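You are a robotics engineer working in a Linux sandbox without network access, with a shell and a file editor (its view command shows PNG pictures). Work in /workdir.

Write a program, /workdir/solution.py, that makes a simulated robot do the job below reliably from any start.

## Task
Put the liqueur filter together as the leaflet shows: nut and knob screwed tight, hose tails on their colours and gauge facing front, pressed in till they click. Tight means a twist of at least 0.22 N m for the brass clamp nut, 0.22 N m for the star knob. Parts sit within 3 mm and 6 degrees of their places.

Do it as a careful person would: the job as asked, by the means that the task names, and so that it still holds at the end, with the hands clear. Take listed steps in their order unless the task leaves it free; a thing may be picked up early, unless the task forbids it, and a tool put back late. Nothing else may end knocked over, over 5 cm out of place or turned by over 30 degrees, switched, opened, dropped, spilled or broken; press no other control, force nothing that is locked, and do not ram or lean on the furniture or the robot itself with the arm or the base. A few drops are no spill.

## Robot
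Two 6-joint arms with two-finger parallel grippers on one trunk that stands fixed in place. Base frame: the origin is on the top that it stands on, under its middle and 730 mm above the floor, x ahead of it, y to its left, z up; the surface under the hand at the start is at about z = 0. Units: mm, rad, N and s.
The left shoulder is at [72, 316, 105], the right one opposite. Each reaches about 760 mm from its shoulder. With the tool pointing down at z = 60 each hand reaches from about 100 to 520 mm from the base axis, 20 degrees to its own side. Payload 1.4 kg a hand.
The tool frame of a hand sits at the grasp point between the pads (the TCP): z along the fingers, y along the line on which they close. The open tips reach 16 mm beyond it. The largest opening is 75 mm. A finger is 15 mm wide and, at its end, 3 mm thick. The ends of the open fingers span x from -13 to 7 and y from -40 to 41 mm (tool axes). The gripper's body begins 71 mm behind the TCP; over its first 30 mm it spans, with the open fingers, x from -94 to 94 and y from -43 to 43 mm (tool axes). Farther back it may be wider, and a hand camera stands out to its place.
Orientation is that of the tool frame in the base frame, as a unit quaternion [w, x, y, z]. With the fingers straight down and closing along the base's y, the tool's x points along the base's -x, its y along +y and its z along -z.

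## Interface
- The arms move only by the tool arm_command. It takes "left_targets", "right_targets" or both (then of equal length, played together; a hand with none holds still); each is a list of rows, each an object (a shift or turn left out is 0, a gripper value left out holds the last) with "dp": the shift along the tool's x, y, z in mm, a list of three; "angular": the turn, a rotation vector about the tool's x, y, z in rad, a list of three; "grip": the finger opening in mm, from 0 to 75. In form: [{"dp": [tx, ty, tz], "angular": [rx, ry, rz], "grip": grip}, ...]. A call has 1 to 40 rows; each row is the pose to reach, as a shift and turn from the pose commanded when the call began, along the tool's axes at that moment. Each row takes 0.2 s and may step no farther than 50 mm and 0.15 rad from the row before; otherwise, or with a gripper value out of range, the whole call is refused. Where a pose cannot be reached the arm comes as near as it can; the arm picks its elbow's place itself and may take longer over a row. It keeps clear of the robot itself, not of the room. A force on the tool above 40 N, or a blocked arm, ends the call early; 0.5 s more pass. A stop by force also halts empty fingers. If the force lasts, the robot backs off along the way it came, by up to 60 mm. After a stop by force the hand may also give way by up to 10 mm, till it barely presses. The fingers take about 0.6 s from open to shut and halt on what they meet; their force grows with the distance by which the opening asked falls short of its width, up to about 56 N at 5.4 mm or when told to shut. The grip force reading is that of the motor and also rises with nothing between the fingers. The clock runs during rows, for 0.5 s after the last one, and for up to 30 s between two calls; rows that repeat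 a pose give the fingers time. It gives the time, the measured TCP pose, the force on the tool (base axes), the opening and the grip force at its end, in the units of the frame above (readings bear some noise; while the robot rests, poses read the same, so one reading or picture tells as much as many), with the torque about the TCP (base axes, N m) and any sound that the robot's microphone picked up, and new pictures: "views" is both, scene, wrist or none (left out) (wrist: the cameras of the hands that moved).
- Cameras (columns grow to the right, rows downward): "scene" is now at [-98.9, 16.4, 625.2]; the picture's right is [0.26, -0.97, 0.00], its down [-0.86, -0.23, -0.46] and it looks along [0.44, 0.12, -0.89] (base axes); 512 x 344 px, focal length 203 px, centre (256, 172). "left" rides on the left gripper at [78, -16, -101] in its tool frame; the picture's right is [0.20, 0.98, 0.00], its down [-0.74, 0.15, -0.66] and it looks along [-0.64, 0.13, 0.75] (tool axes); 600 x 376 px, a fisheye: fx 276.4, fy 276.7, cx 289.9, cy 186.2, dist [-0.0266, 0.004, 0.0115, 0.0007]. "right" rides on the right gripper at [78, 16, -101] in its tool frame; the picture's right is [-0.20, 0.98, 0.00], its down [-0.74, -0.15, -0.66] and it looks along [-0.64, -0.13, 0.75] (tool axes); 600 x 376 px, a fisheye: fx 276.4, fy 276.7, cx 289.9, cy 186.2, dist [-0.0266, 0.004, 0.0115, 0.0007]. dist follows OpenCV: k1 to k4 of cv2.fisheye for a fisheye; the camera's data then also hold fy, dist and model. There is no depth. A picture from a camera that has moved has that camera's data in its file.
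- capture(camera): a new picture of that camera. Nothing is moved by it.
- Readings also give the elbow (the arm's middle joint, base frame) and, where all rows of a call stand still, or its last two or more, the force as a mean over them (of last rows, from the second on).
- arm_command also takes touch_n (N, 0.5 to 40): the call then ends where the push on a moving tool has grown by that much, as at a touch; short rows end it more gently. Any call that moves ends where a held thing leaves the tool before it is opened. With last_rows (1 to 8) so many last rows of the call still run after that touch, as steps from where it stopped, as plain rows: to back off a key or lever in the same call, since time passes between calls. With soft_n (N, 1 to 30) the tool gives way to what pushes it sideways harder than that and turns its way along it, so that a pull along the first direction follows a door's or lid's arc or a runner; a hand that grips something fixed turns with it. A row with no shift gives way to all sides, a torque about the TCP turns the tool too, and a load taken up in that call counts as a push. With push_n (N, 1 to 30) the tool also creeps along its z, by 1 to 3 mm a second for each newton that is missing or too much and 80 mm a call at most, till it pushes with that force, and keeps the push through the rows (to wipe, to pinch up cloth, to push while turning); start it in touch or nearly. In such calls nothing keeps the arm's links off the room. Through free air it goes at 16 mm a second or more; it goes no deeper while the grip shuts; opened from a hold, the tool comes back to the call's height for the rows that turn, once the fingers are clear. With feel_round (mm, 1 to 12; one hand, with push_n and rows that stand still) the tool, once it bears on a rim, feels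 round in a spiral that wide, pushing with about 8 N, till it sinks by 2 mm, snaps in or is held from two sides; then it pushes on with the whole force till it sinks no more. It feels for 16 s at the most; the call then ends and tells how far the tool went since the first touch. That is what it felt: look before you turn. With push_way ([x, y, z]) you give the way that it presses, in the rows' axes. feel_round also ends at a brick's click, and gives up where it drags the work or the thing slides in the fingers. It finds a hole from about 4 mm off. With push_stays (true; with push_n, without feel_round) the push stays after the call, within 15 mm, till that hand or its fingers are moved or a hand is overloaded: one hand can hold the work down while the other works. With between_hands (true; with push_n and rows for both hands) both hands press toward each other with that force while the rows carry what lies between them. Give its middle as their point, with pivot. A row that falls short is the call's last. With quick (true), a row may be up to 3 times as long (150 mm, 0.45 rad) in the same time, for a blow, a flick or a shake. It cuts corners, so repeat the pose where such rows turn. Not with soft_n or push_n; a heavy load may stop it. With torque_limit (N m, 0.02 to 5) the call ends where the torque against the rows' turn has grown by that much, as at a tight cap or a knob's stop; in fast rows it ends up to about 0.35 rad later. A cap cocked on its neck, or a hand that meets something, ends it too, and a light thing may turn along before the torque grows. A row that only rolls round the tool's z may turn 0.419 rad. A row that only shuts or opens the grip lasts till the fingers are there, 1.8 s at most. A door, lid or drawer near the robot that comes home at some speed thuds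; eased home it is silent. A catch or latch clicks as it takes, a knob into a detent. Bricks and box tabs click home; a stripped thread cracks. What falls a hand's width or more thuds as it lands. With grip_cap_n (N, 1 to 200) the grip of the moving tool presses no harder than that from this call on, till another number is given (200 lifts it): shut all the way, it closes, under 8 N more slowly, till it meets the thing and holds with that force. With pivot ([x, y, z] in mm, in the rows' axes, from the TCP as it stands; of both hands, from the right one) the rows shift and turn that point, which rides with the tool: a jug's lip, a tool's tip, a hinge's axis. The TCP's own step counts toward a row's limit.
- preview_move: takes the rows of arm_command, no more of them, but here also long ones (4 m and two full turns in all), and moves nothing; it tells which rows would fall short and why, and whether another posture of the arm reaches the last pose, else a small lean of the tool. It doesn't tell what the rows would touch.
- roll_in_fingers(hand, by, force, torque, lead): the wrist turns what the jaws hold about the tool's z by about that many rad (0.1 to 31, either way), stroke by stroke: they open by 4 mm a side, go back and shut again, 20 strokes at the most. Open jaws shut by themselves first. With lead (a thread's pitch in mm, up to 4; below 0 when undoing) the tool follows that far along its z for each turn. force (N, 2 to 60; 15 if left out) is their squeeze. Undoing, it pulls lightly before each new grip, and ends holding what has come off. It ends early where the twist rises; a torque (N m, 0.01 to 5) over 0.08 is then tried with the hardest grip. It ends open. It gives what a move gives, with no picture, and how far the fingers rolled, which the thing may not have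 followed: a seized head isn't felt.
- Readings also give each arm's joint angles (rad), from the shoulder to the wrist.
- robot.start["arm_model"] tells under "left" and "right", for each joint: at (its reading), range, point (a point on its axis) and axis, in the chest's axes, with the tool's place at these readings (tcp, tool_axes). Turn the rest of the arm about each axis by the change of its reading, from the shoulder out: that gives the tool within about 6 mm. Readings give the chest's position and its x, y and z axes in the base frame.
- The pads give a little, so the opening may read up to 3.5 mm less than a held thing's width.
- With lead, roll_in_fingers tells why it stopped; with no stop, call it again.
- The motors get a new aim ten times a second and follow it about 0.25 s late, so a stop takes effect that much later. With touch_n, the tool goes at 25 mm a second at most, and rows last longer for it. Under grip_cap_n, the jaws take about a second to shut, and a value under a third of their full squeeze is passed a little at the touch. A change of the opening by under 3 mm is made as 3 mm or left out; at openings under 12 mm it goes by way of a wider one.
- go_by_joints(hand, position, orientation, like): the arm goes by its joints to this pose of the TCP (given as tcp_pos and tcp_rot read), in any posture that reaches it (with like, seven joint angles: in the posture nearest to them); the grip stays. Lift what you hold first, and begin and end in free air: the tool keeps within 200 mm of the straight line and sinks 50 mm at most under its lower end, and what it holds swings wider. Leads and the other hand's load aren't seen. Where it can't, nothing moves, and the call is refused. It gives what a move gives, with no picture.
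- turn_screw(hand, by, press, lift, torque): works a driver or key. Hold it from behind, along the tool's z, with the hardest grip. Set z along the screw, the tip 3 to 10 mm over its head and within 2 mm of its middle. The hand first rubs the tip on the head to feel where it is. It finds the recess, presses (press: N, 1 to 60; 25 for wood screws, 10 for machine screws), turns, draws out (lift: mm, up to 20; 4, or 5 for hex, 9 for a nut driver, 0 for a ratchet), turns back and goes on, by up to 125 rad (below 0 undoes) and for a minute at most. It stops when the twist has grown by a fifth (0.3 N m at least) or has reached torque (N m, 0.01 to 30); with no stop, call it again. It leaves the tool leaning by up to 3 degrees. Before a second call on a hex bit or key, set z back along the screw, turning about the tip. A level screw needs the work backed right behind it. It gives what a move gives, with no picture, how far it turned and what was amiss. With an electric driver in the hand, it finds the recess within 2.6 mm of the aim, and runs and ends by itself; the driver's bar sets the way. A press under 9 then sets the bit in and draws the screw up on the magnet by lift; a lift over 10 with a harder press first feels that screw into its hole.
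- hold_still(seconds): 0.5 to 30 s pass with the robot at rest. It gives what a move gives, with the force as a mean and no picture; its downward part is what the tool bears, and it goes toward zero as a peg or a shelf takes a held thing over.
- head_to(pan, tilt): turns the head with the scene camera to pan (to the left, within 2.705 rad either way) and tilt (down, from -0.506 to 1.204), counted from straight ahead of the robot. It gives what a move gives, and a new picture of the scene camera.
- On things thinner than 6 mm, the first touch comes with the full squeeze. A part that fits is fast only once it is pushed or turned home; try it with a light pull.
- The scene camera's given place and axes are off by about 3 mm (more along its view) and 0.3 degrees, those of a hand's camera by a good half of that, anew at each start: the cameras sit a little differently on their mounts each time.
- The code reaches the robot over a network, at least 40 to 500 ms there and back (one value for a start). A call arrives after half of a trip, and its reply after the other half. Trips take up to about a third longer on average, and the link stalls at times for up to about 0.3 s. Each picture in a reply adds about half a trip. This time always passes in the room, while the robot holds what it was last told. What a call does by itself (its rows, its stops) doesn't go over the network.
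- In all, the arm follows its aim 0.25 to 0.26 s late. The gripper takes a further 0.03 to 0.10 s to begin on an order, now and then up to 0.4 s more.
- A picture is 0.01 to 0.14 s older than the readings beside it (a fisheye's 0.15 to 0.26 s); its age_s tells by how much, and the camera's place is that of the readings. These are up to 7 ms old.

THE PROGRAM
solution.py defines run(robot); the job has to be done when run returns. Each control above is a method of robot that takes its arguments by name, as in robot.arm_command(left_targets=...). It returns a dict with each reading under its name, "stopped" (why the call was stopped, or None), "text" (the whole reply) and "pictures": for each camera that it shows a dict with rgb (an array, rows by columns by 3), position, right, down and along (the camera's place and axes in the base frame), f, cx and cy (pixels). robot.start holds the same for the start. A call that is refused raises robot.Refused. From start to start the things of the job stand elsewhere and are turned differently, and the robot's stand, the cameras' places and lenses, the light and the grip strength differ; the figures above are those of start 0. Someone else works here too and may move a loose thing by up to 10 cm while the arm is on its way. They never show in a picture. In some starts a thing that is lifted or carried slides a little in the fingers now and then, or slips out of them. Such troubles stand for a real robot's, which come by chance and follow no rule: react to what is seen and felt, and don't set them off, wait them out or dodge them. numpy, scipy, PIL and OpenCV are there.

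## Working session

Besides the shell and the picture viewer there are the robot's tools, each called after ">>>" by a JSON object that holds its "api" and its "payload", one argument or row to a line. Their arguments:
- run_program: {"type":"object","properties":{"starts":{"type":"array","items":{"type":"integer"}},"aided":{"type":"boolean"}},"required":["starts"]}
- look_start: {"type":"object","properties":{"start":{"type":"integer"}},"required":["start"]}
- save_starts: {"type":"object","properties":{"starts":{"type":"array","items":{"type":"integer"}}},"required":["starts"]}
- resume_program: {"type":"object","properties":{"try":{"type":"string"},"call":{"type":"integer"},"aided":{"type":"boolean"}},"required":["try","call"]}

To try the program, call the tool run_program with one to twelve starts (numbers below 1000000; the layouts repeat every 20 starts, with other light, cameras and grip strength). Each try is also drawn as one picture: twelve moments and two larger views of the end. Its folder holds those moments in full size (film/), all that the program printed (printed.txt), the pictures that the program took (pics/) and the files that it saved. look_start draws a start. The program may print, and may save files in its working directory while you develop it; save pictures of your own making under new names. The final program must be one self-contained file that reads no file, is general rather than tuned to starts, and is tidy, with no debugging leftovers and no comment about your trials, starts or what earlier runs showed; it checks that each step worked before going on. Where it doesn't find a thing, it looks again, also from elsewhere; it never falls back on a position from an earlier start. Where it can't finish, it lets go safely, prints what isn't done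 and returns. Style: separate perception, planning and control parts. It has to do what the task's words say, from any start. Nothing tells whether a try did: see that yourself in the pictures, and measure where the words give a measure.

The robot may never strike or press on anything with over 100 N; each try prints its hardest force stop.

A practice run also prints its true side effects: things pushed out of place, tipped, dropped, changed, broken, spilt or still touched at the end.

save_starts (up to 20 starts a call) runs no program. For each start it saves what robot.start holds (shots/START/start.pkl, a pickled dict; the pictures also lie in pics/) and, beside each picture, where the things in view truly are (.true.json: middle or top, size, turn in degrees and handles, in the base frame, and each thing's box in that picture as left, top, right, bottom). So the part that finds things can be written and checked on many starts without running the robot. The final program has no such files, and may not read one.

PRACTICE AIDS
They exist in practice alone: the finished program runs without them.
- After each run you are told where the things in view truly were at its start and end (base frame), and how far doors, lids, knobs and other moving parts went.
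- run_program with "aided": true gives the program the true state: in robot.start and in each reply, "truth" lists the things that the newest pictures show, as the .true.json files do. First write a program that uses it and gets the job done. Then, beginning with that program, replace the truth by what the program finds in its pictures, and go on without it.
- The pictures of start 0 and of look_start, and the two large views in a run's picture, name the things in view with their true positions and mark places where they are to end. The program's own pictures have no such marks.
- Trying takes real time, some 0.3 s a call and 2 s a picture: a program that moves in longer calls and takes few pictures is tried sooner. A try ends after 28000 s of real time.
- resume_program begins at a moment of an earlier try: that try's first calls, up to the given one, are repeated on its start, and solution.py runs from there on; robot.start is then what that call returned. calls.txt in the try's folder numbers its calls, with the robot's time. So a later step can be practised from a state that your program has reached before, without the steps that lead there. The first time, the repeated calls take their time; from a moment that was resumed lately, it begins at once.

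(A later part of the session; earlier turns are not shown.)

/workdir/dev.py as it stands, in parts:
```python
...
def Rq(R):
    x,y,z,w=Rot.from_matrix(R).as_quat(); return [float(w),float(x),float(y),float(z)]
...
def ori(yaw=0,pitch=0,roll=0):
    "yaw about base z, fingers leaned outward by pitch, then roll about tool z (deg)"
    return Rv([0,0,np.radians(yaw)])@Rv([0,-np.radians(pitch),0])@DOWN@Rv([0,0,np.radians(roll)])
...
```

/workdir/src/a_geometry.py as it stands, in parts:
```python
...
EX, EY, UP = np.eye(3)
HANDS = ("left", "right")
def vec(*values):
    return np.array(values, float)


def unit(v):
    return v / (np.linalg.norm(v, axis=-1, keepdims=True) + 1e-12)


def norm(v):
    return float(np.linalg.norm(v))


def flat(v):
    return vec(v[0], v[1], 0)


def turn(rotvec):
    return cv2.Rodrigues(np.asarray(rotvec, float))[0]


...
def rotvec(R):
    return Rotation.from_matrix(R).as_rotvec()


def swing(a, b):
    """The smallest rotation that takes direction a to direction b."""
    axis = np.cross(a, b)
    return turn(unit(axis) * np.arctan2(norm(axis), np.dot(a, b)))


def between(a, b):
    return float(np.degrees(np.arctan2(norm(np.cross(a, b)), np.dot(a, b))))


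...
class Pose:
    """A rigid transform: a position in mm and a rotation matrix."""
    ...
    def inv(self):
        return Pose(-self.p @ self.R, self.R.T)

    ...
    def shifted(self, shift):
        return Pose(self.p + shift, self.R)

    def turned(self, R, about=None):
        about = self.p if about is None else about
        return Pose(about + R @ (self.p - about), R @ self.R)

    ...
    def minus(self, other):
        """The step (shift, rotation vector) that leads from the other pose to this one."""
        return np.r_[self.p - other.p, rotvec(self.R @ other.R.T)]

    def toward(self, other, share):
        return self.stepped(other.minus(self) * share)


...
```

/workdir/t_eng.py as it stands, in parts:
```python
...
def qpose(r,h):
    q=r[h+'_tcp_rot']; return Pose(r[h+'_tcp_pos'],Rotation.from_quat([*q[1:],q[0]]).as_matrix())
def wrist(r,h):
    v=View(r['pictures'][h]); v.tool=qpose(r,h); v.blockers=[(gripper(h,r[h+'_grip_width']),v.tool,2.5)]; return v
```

View /workdir/v/a.png

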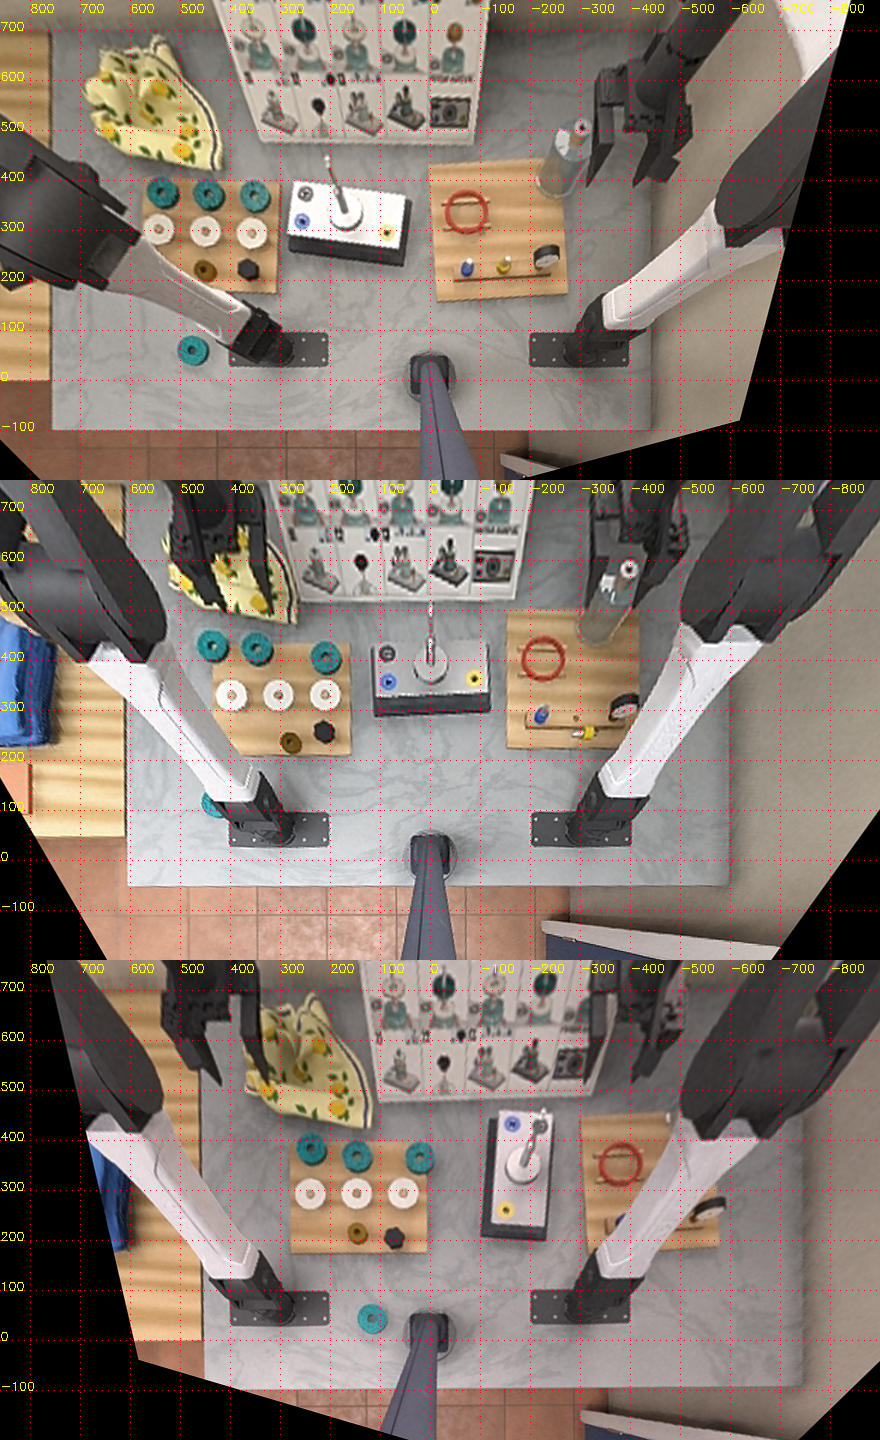

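```bash
cd /workdir; cat >> src/a_geometry.py <<'E'


def angle_about(axis, a, b):
    a, b = a - axis * (a @ axis), b - axis * (b @ axis)
    return np.arctan2(axis @ cross(a, b), a @ b)


class Chain:
    """One arm's kinematics: a turning base, three parallel joints and a two-joint wrist."""

    def __init__(self, model, chest):
        used = [i for i, axis in enumerate(model["axis"]) if any(axis)]
        self.home = np.array(model["at"])[used]
        self.low, self.high = np.array(model["range"])[used].T
        self.points = np.array(model["point"])[used] + chest
        self.axes = unit(np.array(model["axis"])[used])
        self.tool = Pose(np.array(model["tcp"]) + chest,
                         Rotation.from_matrix(np.array(model["tool_axes"]).T).as_matrix())
        p, a = self.points, self.axes
        self.wrist = p[5] + a[5] * ((p[4] - p[5]) @ a[5])
        self.foot = flat(p[0])

    def frames(self, q):
        """The tool's pose, and a point on and the direction of every joint's axis."""
        link, points, axes = Pose(), [], []
        for point, axis, angle in zip(self.points, self.axes, q - self.home):
            points.append(link(point))
            axes.append(link.R @ axis)
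            link = link @ Pose().turned(turn(axis * angle), point)
        return link @ self.tool, np.array(points), np.array(axes)

    def pose(self, q):
        return self.frames(q)[0]

    def jacobian(self, q, point=None):
        tool, points, axes = self.frames(q)
        return np.vstack([np.cross(axes, (tool.p if point is None else point) - points).T, axes.T])

    def solve(self, pose):
        """The joint angles for a pose, whatever their limits; None if it is too far away."""
        p, a = self.points, self.axes
        motion = pose @ self.tool.inv
        swivel = angle_about(a[0], cross(a[1], UP), motion(self.wrist) - p[0])
        motion = motion.turned(turn(-a[0] * swivel), p[0])
        last = motion.R @ a[5]
        fifth = unit(cross(a[3], last)) * np.sign(cross(a[3], a[5]) @ a[4])
        bend = angle_about(a[3], a[4], fifth)
        bent = turn(a[3] * bend)
        span = motion(self.wrist) - bent @ (self.wrist - p[3]) - p[1]
        upper, fore = p[2] - p[1], p[3] - p[2]
        cosine = (span @ span - upper @ upper - fore @ fore) / (2 * norm(upper) * norm(fore))
        if abs(cosine) > 0.999:
            return None
        elbow = np.arccos(cosine) - angle_about(a[2], upper, fore)
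        shoulder = angle_about(a[1], upper + turn(a[2] * elbow) @ fore, span)
        lean = angle_about(fifth, bent @ a[5], last)
        roll = angle_about(last, fifth, motion.R @ a[4])
        q = self.home + [swivel, shoulder, elbow, bend - shoulder - elbow, lean, roll]
        middle = (self.low + self.high) / 2
        return middle + (q - middle + np.pi) % (2 * np.pi) - np.pi

    def room(self, q):
        """The least angle that is left to any joint's end."""
        return float(np.min(np.minimum(q - self.low, self.high - q)))
E
python3 - <<'E'
s=open('/workdir/src/a_geometry.py').read()
s=s.replace('''def flat(v):''','''def cross(a, b):
    return vec(a[1] * b[2] - a[2] * b[1], a[2] * b[0] - a[0] * b[2], a[0] * b[1] - a[1] * b[0])


def flat(v):''').replace("axis = np.cross(a, b)","axis = cross(a, b)").replace("norm(np.cross(a, b))","norm(cross(a, b))")
open('/workdir/src/a_geometry.py','w').write(s)
E
python3 - <<'E'
from t_eng import *
import time
for s in (0,5):
  d=pickle.load(open(f'shots/{s}/start.pkl','rb'))
  for h in HANDS:
    K=Chain(d['arm_model'][h],np.array(d['chest position'])); rng=np.random.default_rng(0); E=[]; t=time.time()
    for i in range(300):
        q=rng.uniform([-1.5,-.3,.4,-1.3,.3,-2],[1.5,1.3,2,1.5,2.8,2]); P=K.pose(q); q2=K.solve(P)
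        if q2 is not None: E.append(np.abs(np.r_[q2-q,K.pose(q2).minus(P)[:3]]))
    E=np.array(E); print(h,len(E),np.percentile(E,90,axis=0)*1000,time.time()-t)
E
cat > solution.py <<'E'
import sys; sys.path.insert(0,"/workdir")
from t_eng import *
from dev import ori,az,Rq
class A:
    def __init__(s,robot,h):
        s.r=robot; s.h=h; s.last=robot.start; s.K=Chain(robot.start['arm_model'][h],np.array(robot.start['chest position']))
        s.aim=qpose(s.last,h); s.d=np.array([4,10,10,8,6,6])*1e-3; s.lead=np.zeros(6); s.log=[]
    @property
    def pose(s): return qpose(s.last,s.h)
    @property
    def q(s): return s.K.solve(s.pose)
    def send(s,poses,grip=None,**k):
        rows=[]
        for P in poses:
            D=s.aim.inv@P; rows.append(dict(dp=D.p.tolist(),angular=rotvec(D.R).tolist()))
            if grip is not None: rows[-1]['grip']=grip
        s.last=s.r.arm_command(**{s.h+'_targets':rows},**k); s.aim=poses[-1]; s.log.append((s.K.solve(s.aim),s.last))
        for k,v in s.last.items():
            if 'out of reach' in k: print('SHORT',v)
    def line(s,T,step=25,comp=1,hold=0,**k):
        P=s.pose; d=T.minus(P); n=int(max(1,np.ceil(norm(d[:3])/step),np.ceil(norm(d[3:])/0.1))); prev=s.q; out=[]
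        for i in range(1,n+1):
            q=s.K.solve(P.toward(T,i/n)); dq=q-prev; prev=q
            s.lead=np.where(np.abs(dq)>7e-4,np.sign(dq)*s.d*comp,s.lead); out.append(s.K.pose(q+s.lead))
        s.send(out+out[-1:]*hold,**k)
def run(robot):
    a=A(robot,'right'); rng=np.random.default_rng(0)
    P0=Pose([300,-200,185],ori(22,25)); a.line(P0)
    for comp in(1,0.8):
      for size in (1.5,4,15):
        E=[]
        for i in range(8):
            T=P0.shifted(rng.normal(size=3)*size/1.7); a.line(T,comp=comp); e1=a.pose.minus(T)[:3]
            a.line(T,comp=comp); e2=a.pose.minus(T)[:3]; E.append([norm(e1),norm(e2)])
        print(comp,size,np.array(E).T.round(1).tolist())
    T=P0.shifted([0,0,3]); t=a.last['t']
    r=robot.go_by_joints(hand='right',position=T.p.tolist(),orientation=Rq(T.R)); a.last=r; a.aim=T; print('gbj',r['t']-t,a.pose.minus(T)[:3])
    # stiffness: press on the table
    for P in (Pose([170,-120,60],ori(58,0)),Pose([200,-50,60],ori(60,35))):
        a.line(P.shifted([0,0,60]),grip=0); a.line(P.shifted([0,0,-25]),step=8)
        a.line(P.shifted([0,0,-60]),step=3,touch_n=4); print('touch',a.last['stopped'],a.pose.p,a.last['right_ft_force'],a.last['t'])
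        a.line(P); r=robot.go_by_joints(hand='right',position=P.p.tolist(),orientation=Rq(P.R)); a.last=r; a.aim=P
        for z in (20,10,0,-10,-20,-30):
            T=Pose([*P.p[:2],z],P.R); a.send([a.aim.toward(T,i/6) for i in range(1,7)]+[T]*2)
            q=a.q; J=a.K.jacobian(q); F=np.array(a.last['right_ft_force']); M=np.array(a.last['right_wrist_torque'])
            print(z,a.pose.minus(T)*[1,1,1,57,57,57],'F',F,M,'dq',(q-a.K.solve(T))*1000,'tau',J[:3].T@F/1000+J[3:].T@M,a.last['stopped'])
            if a.last['stopped']: break
        a.line(P.shifted([0,0,40]),step=15)
    a.line(Pose([300,-300,150],ori(0,10)))
    r=robot.preview_move(right_targets=[dict(dp=[200,0,0],angular=[0,1,0])]); print({k:v for k,v in r.items() if k!='pictures'})
E
```

```text
left 300 [ 0.21  0.16  0.3   0.22  0.15  0.25 44.56 46.18 20.65] 0.12613630294799805
right 300 [ 0.19  0.22  0.45  0.32  0.14  0.29 44.96 45.23 31.6 ] 0.12483572959899902
left 300 [ 0.12  0.29  0.51  0.27  0.09  0.11 33.89 35.   39.08] 0.12827634811401367
right 300 [ 0.15  0.24  0.46  0.31  0.1   0.22 37.56 38.15 34.52] 0.13224244117736816
```

>>> {"api": "run_program", "payload": {
  "starts": [14]
}}

```text
start 14: the program crashed; ended at 106 s after 110 calls; force stops 0; side effects: none; picture: runs/009_start14/film.png
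truly, at the start (base frame, mm): filter base middle [360.0, -14.0, 81.0], turned -87.0 degrees; drain disc middle [436.0, 375.0, 13.0], turned 3.0 degrees; filter pad middle [337.0, 372.0, 18.0], turned 92.0 degrees; drain disc middle [415.0, 285.0, 13.0], turned 92.0 degrees; filter pad middle [341.0, 282.0, 18.0], turned 92.0 degrees; drain disc middle [429.0, 202.0, 13.0], turned 86.0 degrees; filter pad middle [344.0, 192.0, 18.0], turned 92.0 degrees; drain disc middle [241.0, 418.0, 12.0], turned -150.0 degrees; bowl seal middle [378.0, -223.0, 19.0], turned 89.0 degrees; filter bowl middle [440.0, -402.0, 60.0], turned -37.0 degrees; brass clamp nut middle [266.0, 279.0, 15.0], turned 92.0 degrees; star knob middle [274.0, 203.0, 21.0], turned 86.0 degrees; blue hose tail middle [263.0, -214.0, 33.0], turned -91.0 degrees; yellow hose tail middle [262.0, -284.0, 33.0], turned -91.0 degrees; pressure gauge middle [261.0, -354.0, 44.0], turned -91.0 degrees; disc board middle [341.0, 282.0, 11.0], turned -88.0 degrees
truly, at the end (base frame, mm): filter base middle [360.0, -14.0, 81.0], turned -87.0 degrees; drain disc middle [436.0, 375.0, 13.0], turned 3.0 degrees; filter pad middle [337.0, 372.0, 18.0], turned 92.0 degrees; drain disc middle [415.0, 285.0, 13.0], turned 92.0 degrees; filter pad middle [341.0, 282.0, 18.0], turned 92.0 degrees; drain disc middle [429.0, 202.0, 13.0], turned 86.0 degrees; filter pad middle [344.0, 192.0, 18.0], turned 92.0 degrees; drain disc middle [241.0, 418.0, 12.0], turned -150.0 degrees; bowl seal middle [378.0, -223.0, 19.0], turned 89.0 degrees; filter bowl middle [440.0, -402.0, 60.0], turned -37.0 degrees; brass clamp nut middle [266.0, 279.0, 15.0], turned 92.0 degrees; star knob middle [274.0, 203.0, 21.0],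 turned 86.0 degrees; blue hose tail middle [263.0, -214.0, 33.0], turned -91.0 degrees; yellow hose tail middle [262.0, -284.0, 33.0], turned -91.0 degrees; pressure gauge middle [261.0, -354.0, 44.0], turned -91.0 degrees; disc board middle [341.0, 282.0, 11.0], turned -88.0 degrees
1.5 [[2.8, 1.3, 0.8, 0.6, 1.2, 1.7, 1.0, 1.0], [1.9, 1.3, 1.9, 0.5, 0.7, 0.7, 1.0, 1.1]]
0.8 4 [[2.6, 1.7, 0.8, 1.7, 0.9, 1.7, 1.3, 1.0], [0.9, 0.9, 0.8, 1.7, 0.9, 0.8, 1.2, 0.7]]
0.8 15 [[1.4, 0.7, 1.3, 1.9, 1.3, 0.5, 0.7, 1.0], [1.1, 1.0, 0.5, 0.6, 0.3, 1.6, 0.2, 1.0]]
gbj 0.7999999999999972 [1.5 1.5 0.3]
touch stopped in row 8 (right hand): the force on the tool changed by as much as was asked; the commanded pose now lies on the row's line, as far along as the tool got [ 168.2 -120.6   17.2] [-0.6, 0.1, 2.0] 90.8
20 [ 0.2   1.8   3.6   0.52 -0.23 -0.1 ] F [-0.6 -0.2  0.6] [-0.02  0.01 -0.04] dq [ 1.88 -9.84 -7.5   7.42 -1.26  3.67] tau [ 0.05 -0.05  0.08  0.16 -0.07  0.06] None
10 [ 0.5   2.2   6.6   0.52 -0.23 -0.1 ] F [ 0.6 -0.3  4. ] [ 0.03 -0.04 -0.02] dq [  1.69 -14.3  -16.32  20.69  -1.26   3.48] tau [-0.16 -0.82 -0.81  0.11  0.13 -0.01] None
0 [ 0.4   2.2  15.9   0.52 -0.23 -0.1 ] F [ 0.4  2.3 14.5] [-0.04 -0.03 -0.03] dq [  2.03 -33.8  -37.79  61.66  -1.26   3.82] tau [ 0.15 -2.98 -3.42  0.1  -0.11  0.07] None
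-10 [ 0.3   2.3  25.2   0.52 -0.23 -0.1 ] F [-1.3  0.5 23. ] [ 0.08 -0.07  0.01] dq [  2.56 -54.83 -58.17 103.08  -1.26   4.36] tau [ 0.3  -4.53 -4.25  0.91 -0.23  0.05] None
-20 [-1.2   0.   32.7   0.04  0.15 -0.1 ] F [ 0.6  1.4 30.7] [ 0.05 -0.09  0.02] dq [  1.93 -74.21 -70.72 145.68  -2.73   3.71] tau [ 0.06 -6.08 -6.15  0.91 -0.02 -0.01] None
-30 [-1.2  -0.3  41.3  -0.27  0.24 -0.1 ] F [-3.4 -0.1 38.3] [ 0.11 -0.2   0.01] dq [  2.29 -93.32 -89.86 189.39  -1.23   4.07] tau [ 0.61 -7.31 -6.34  1.99 -0.39  0.12] None
Traceback (most recent call last):
  File "solution.py", line 48, in run
    a.line(P.shifted([0,0,40]),step=15)
    ~~~~~~^^^^^^^^^^^^^^^^^^^^^^^^^^^^^
  File "solution.py", line 25, in line
    s.send(out+out[-1:]*hold,**k)
    ~~~~~~^^^^^^^^^^^^^^^^^^^^^^^
  File "solution.py", line 17, in send
    s.last=s.r.arm_command(**{s.h+'_targets':rows},**k); s.aim=poses[-1]; s.log.append((s.K.solve(s.aim),s.last))
           ~~~~~~~~~~~~~~~^^^^^^^^^^^^^^^^^^^^^^^^^^^^^
Refused: row 1 steps farther than a row can; nothing moved
```

```bash
cd /workdir; ls -la . src runs; cat src/a_geometry.py
```

```text
.:
total 444
drwxr-xr-x  9 agent agent   4096 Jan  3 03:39 .
drwxr-xr-x 22 root  root    4096 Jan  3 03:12 ..
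drwxr-xr-x  2 agent agent   4096 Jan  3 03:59 __pycache__
-rw-r--r--  1 agent agent 384481 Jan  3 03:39 cal.pkl
-rw-r--r--  1 agent agent   5118 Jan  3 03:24 dev.py
drwxr-xr-x  2 agent agent   4096 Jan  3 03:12 pics
drwxr-xr-x 12 agent agent   4096 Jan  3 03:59 runs
drwxr-xr-x 22 agent agent   4096 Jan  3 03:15 shots
-rw-r--r--  1 agent agent   3006 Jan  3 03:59 solution.py
drwxr-xr-x  3 agent agent   4096 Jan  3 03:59 src
drwxr-xr-x  3 agent agent   4096 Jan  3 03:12 start0
-rw-r--r--  1 agent agent   1491 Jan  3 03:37 t1.py
-rw-r--r--  1 agent agent   2487 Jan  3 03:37 t2.py
-rw-r--r--  1 agent agent   2400 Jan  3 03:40 t3.py
-rw-r--r--  1 agent agent   4326 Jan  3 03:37 t_eng.py
drwxr-xr-x  2 agent agent   4096 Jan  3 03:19 v

runs:
total 48
drwxr-xr-x 12 agent agent 4096 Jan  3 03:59 .
drwxr-xr-x  9 agent agent 4096 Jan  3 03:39 ..
drwxr-xr-x  3 agent agent 4096 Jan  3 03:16 002_start5
drwxr-xr-x  4 agent agent 4096 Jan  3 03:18 003_start0
drwxr-xr-x  4 agent agent 4096 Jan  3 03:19 004_start0
drwxr-xr-x  4 agent agent 4096 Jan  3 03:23 005_start0
drwxr-xr-x  4 agent agent 4096 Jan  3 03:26 006_start5
drwxr-xr-x  4 agent agent 4096 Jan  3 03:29 007_start5
drwxr-xr-x  4 agent agent 4096 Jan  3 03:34 008_start14
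drwxr-xr-x  4 agent agent 4096 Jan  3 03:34 008_start25
drwxr-xr-x  4 agent agent 4096 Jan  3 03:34 008_start9
drwxr-xr-x  4 agent agent 4096 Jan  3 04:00 009_start14

src:
total 24
drwxr-xr-x 3 agent agent  4096 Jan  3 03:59 .
drwxr-xr-x 9 agent agent  4096 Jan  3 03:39 ..
drwxr-xr-x 2 agent agent  4096 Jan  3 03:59 __pycache__
-rw-r--r-- 1 agent agent 10439 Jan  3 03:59 a_geometry.py
import cv2
import numpy as np
from scipy.spatial import ConvexHull
from scipy.spatial.transform import Rotation

# ======================================================================================
# Geometry
# ======================================================================================

EX, EY, UP = np.eye(3)
HANDS = ("left", "right")


def vec(*values):
    return np.array(values, float)


def unit(v):
    return v / (np.linalg.norm(v, axis=-1, keepdims=True) + 1e-12)


def norm(v):
    return float(np.linalg.norm(v))


def cross(a, b):
    return vec(a[1] * b[2] - a[2] * b[1], a[2] * b[0] - a[0] * b[2], a[0] * b[1] - a[1] * b[0])


def flat(v):
    return vec(v[0], v[1], 0)


def turn(rotvec):
    return cv2.Rodrigues(np.asarray(rotvec, float))[0]


def spin(axis, degrees):
    return turn(np.asarray(axis, float) * np.radians(degrees))


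def rotvec(R):
    return Rotation.from_matrix(R).as_rotvec()


def swing(a, b):
    """The smallest rotation that takes direction a to direction b."""
    axis = cross(a, b)
    return turn(unit(axis) * np.arctan2(norm(axis), np.dot(a, b)))


def between(a, b):
    return float(np.degrees(np.arctan2(norm(cross(a, b)), np.dot(a, b))))


def heading(v):
    return float(np.degrees(np.arctan2(v[1], v[0])))


def wrap(degrees):
    return (degrees + 180) % 360 - 180


def circle(radius, z=0.0, count=24):
    a = (np.arange(count) + 0.5) * 2 * np.pi / count
    return np.c_[radius * np.cos(a), radius * np.sin(a), np.full(count, float(z))]


def corners(xs, ys, zs):
    return np.array([(x, y, z) for x in xs for y in ys for z in zs], float)


class Pose:
    """A rigid transform: a position in mm and a rotation matrix."""

    def __init__(self, p=(0, 0, 0), R=None):
        self.p = np.array(p, float)
        self.R = np.eye(3) if R is None else np.array(R, float)

    def __call__(self, points):
        return np.asarray(points, float) @ self.R.T + self.p

    def __matmul__(self, other):
        return Pose(self(other.p), self.R @ other.R)

    @property
    def inv(self):
        return Pose(-self.p @ self.R, self.R.T)

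    @property
    def axis(self):
        return self.R[:, 2]

    @property
    def yaw(self):
        return heading(self.R[:, 0])

    @property
    def tilt(self):
        return between(self.axis, UP)

    def shifted(self, shift):
        return Pose(self.p + shift, self.R)

    def turned(self, R, about=None):
        about = self.p if about is None else about
        return Pose(about + R @ (self.p - about), R @ self.R)

    def stepped(self, step):
        return Pose(self.p + step[:3], turn(step[3:]) @ self.R)

    def minus(self, other):
        """The step (shift, rotation vector) that leads from the other pose to this one."""
        return np.r_[self.p - other.p, rotvec(self.R @ other.R.T)]

    def toward(self, other, share):
        return self.stepped(other.minus(self) * share)


class Solid:
    """The convex hull of some points, with an optional convex bore taken out of it."""

    def __init__(self, points, bore=None):
        self.points = np.asarray(points, float)
        self.faces = self._faces(self.points)
        self.bore = None if bore is None else self._faces(bore)

    @staticmethod
    def _faces(points):
        return np.unique(ConvexHull(points).equations.round(5), axis=0)

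    @staticmethod
    def _clip(faces, eye, rays, grow):
        gap = faces[:, :3] @ eye + faces[:, 3] - grow
        rate = rays @ faces[:, :3].T
        t = -gap / np.where(np.abs(rate) < 1e-9, 1e-9, rate)
        return np.where(rate <= -1e-9, t, 0).max(1), np.where(rate > -1e-9, t, 1e6).min(1)

    def entry(self, eye, rays, grow=0.0):
        """How far unit rays from the eye travel before they meet the solid."""
        near, far = self._clip(self.faces, eye, rays, grow)
        if self.bore is not None:
            hole_near, hole_far = self._clip(self.bore, eye, rays, -grow)
            near = np.where((hole_near <= near) & (near <= hole_far), hole_far, near)
        return np.where(near < far, near, np.inf)

    def distance(self, points):
        """A lower bound of each point's distance from the hull; negative inside."""
        return (points @ self.faces[:, :3].T + self.faces[:, 3]).max(1)


class Shape:
    """A thing's solids and the edges that a camera can see on it."""

    def __init__(self, step=2.5):
        self.step = step
        self.solids, self.cones = [], []
        self.points, self.tangents = np.zeros((0, 3)), np.zeros((0, 3))

    def _add(self, points, tangents):
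        self.points = np.vstack([self.points, points])
        self.tangents = np.vstack([self.tangents, np.broadcast_to(tangents, points.shape)])
        return self

    def ring(self, radius, z, at=Pose(), step=None):
        points = circle(radius, z, max(12, int(2 * np.pi * radius / (step or self.step))))
        return self._add(at(points), unit(np.cross(UP, points)) @ at.R.T)

    def line(self, a, b, step=None):
        a, b = vec(*a), vec(*b)
        count = max(2, int(norm(b - a) / (step or self.step)))
        return self._add(a + np.outer((np.arange(count) + 0.5) / count, b - a), unit(b - a))

    def tube(self, radius, low, high, bore=0.0, top_radius=None, at=Pose(), rings=True):
        top_radius = radius if top_radius is None else top_radius
        hull = np.vstack([circle(radius, low, 32), circle(top_radius, high, 32)])
        hole = at(np.vstack([circle(bore, low - 1), circle(bore, high + 1)])) if bore else None
        self.solids.append(Solid(at(hull), hole))
        self.cones.append((at, radius, low, top_radius, high))
        if rings:
            self.ring(radius, low, at).ring(top_radius, high, at)
            if bore:
                self.ring(bore, low, at).ring(bore, high, at)
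        return self

    def prism(self, outline, low, high, step=None):
        lower = np.c_[outline, np.full(len(outline), low)]
        upper = np.c_[outline, np.full(len(outline), high)]
        self.solids.append(Solid(np.vstack([lower, upper])))
        for i in range(len(outline)):
            self.line(lower[i - 1], lower[i], step).line(upper[i - 1], upper[i], step)
            self.line(lower[i], upper[i], step)
        return self

    def block(self, half_x, half_y, low, high, step=None):
        return self.prism(vec(half_x, half_y) * [[1, 1], [-1, 1], [-1, -1], [1, -1]], low, high, step)

    def edges(self, eye):
        """Edge points and their tangents, with the outlines of round parts as seen from the eye."""
        points, tangents = [self.points], [self.tangents]
        for at, r0, z0, r1, z1 in self.cones:
            e = at.inv(eye)
            reach = (r0 + (r1 - r0) * (e[2] - z0) / (z1 - z0)) / max(norm(e[:2]), 1e-6)
            if abs(reach) < 0.95 and z1 - z0 > 3:
                count = max(2, int((z1 - z0) / min(self.step, 2.0)))
                for side in (1, -1):
                    out = turn(UP * (np.arctan2(e[1], e[0]) + side * np.arccos(reach)))[:, 0]
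                    a, b = at(out * r0 + UP * z0), at(out * r1 + UP * z1)
                    points.append(a + np.outer((np.arange(count) + 0.5) / count, b - a))
                    tangents.append(np.tile(unit(b - a), (count, 1)))
        return np.vstack(points), np.vstack(tangents)

    def entry(self, eye, rays, grow=0.0):
        return np.min([s.entry(eye, rays, grow) for s in self.solids], axis=0)

    def distance(self, points):
        return np.min([s.distance(points) for s in self.solids], axis=0)


def angle_about(axis, a, b):
    a, b = a - axis * (a @ axis), b - axis * (b @ axis)
    return np.arctan2(axis @ cross(a, b), a @ b)


class Chain:
    """One arm's kinematics: a turning base, three parallel joints and a two-joint wrist."""

    def __init__(self, model, chest):
        used = [i for i, axis in enumerate(model["axis"]) if any(axis)]
        self.home = np.array(model["at"])[used]
        self.low, self.high = np.array(model["range"])[used].T
        self.points = np.array(model["point"])[used] + chest
        self.axes = unit(np.array(model["axis"])[used])
        self.tool = Pose(np.array(model["tcp"]) + chest,
                         Rotation.from_matrix(np.array(model["tool_axes"]).T).as_matrix())
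        p, a = self.points, self.axes
        self.wrist = p[5] + a[5] * ((p[4] - p[5]) @ a[5])
        self.foot = flat(p[0])

    def frames(self, q):
        """The tool's pose, and a point on and the direction of every joint's axis."""
        link, points, axes = Pose(), [], []
        for point, axis, angle in zip(self.points, self.axes, q - self.home):
            points.append(link(point))
            axes.append(link.R @ axis)
            link = link @ Pose().turned(turn(axis * angle), point)
        return link @ self.tool, np.array(points), np.array(axes)

    def pose(self, q):
        return self.frames(q)[0]

    def jacobian(self, q, point=None):
        tool, points, axes = self.frames(q)
        return np.vstack([np.cross(axes, (tool.p if point is None else point) - points).T, axes.T])

    def solve(self, pose):
        """The joint angles for a pose, whatever their limits; None if it is too far away."""
        p, a = self.points, self.axes
        motion = pose @ self.tool.inv
        swivel = angle_about(a[0], cross(a[1], UP), motion(self.wrist) - p[0])
        motion = motion.turned(turn(-a[0] * swivel), p[0])
        last = motion.R @ a[5]
        fifth = unit(cross(a[3], last)) * np.sign(cross(a[3], a[5]) @ a[4])
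        bend = angle_about(a[3], a[4], fifth)
        bent = turn(a[3] * bend)
        span = motion(self.wrist) - bent @ (self.wrist - p[3]) - p[1]
        upper, fore = p[2] - p[1], p[3] - p[2]
        cosine = (span @ span - upper @ upper - fore @ fore) / (2 * norm(upper) * norm(fore))
        if abs(cosine) > 0.999:
            return None
        elbow = np.arccos(cosine) - angle_about(a[2], upper, fore)
        shoulder = angle_about(a[1], upper + turn(a[2] * elbow) @ fore, span)
        lean = angle_about(fifth, bent @ a[5], last)
        roll = angle_about(last, fifth, motion.R @ a[4])
        q = self.home + [swivel, shoulder, elbow, bend - shoulder - elbow, lean, roll]
        middle = (self.low + self.high) / 2
        return middle + (q - middle + np.pi) % (2 * np.pi) - np.pi

    def room(self, q):
        """The least angle that is left to any joint's end."""
        return float(np.min(np.minimum(q - self.low, self.high - q)))
```

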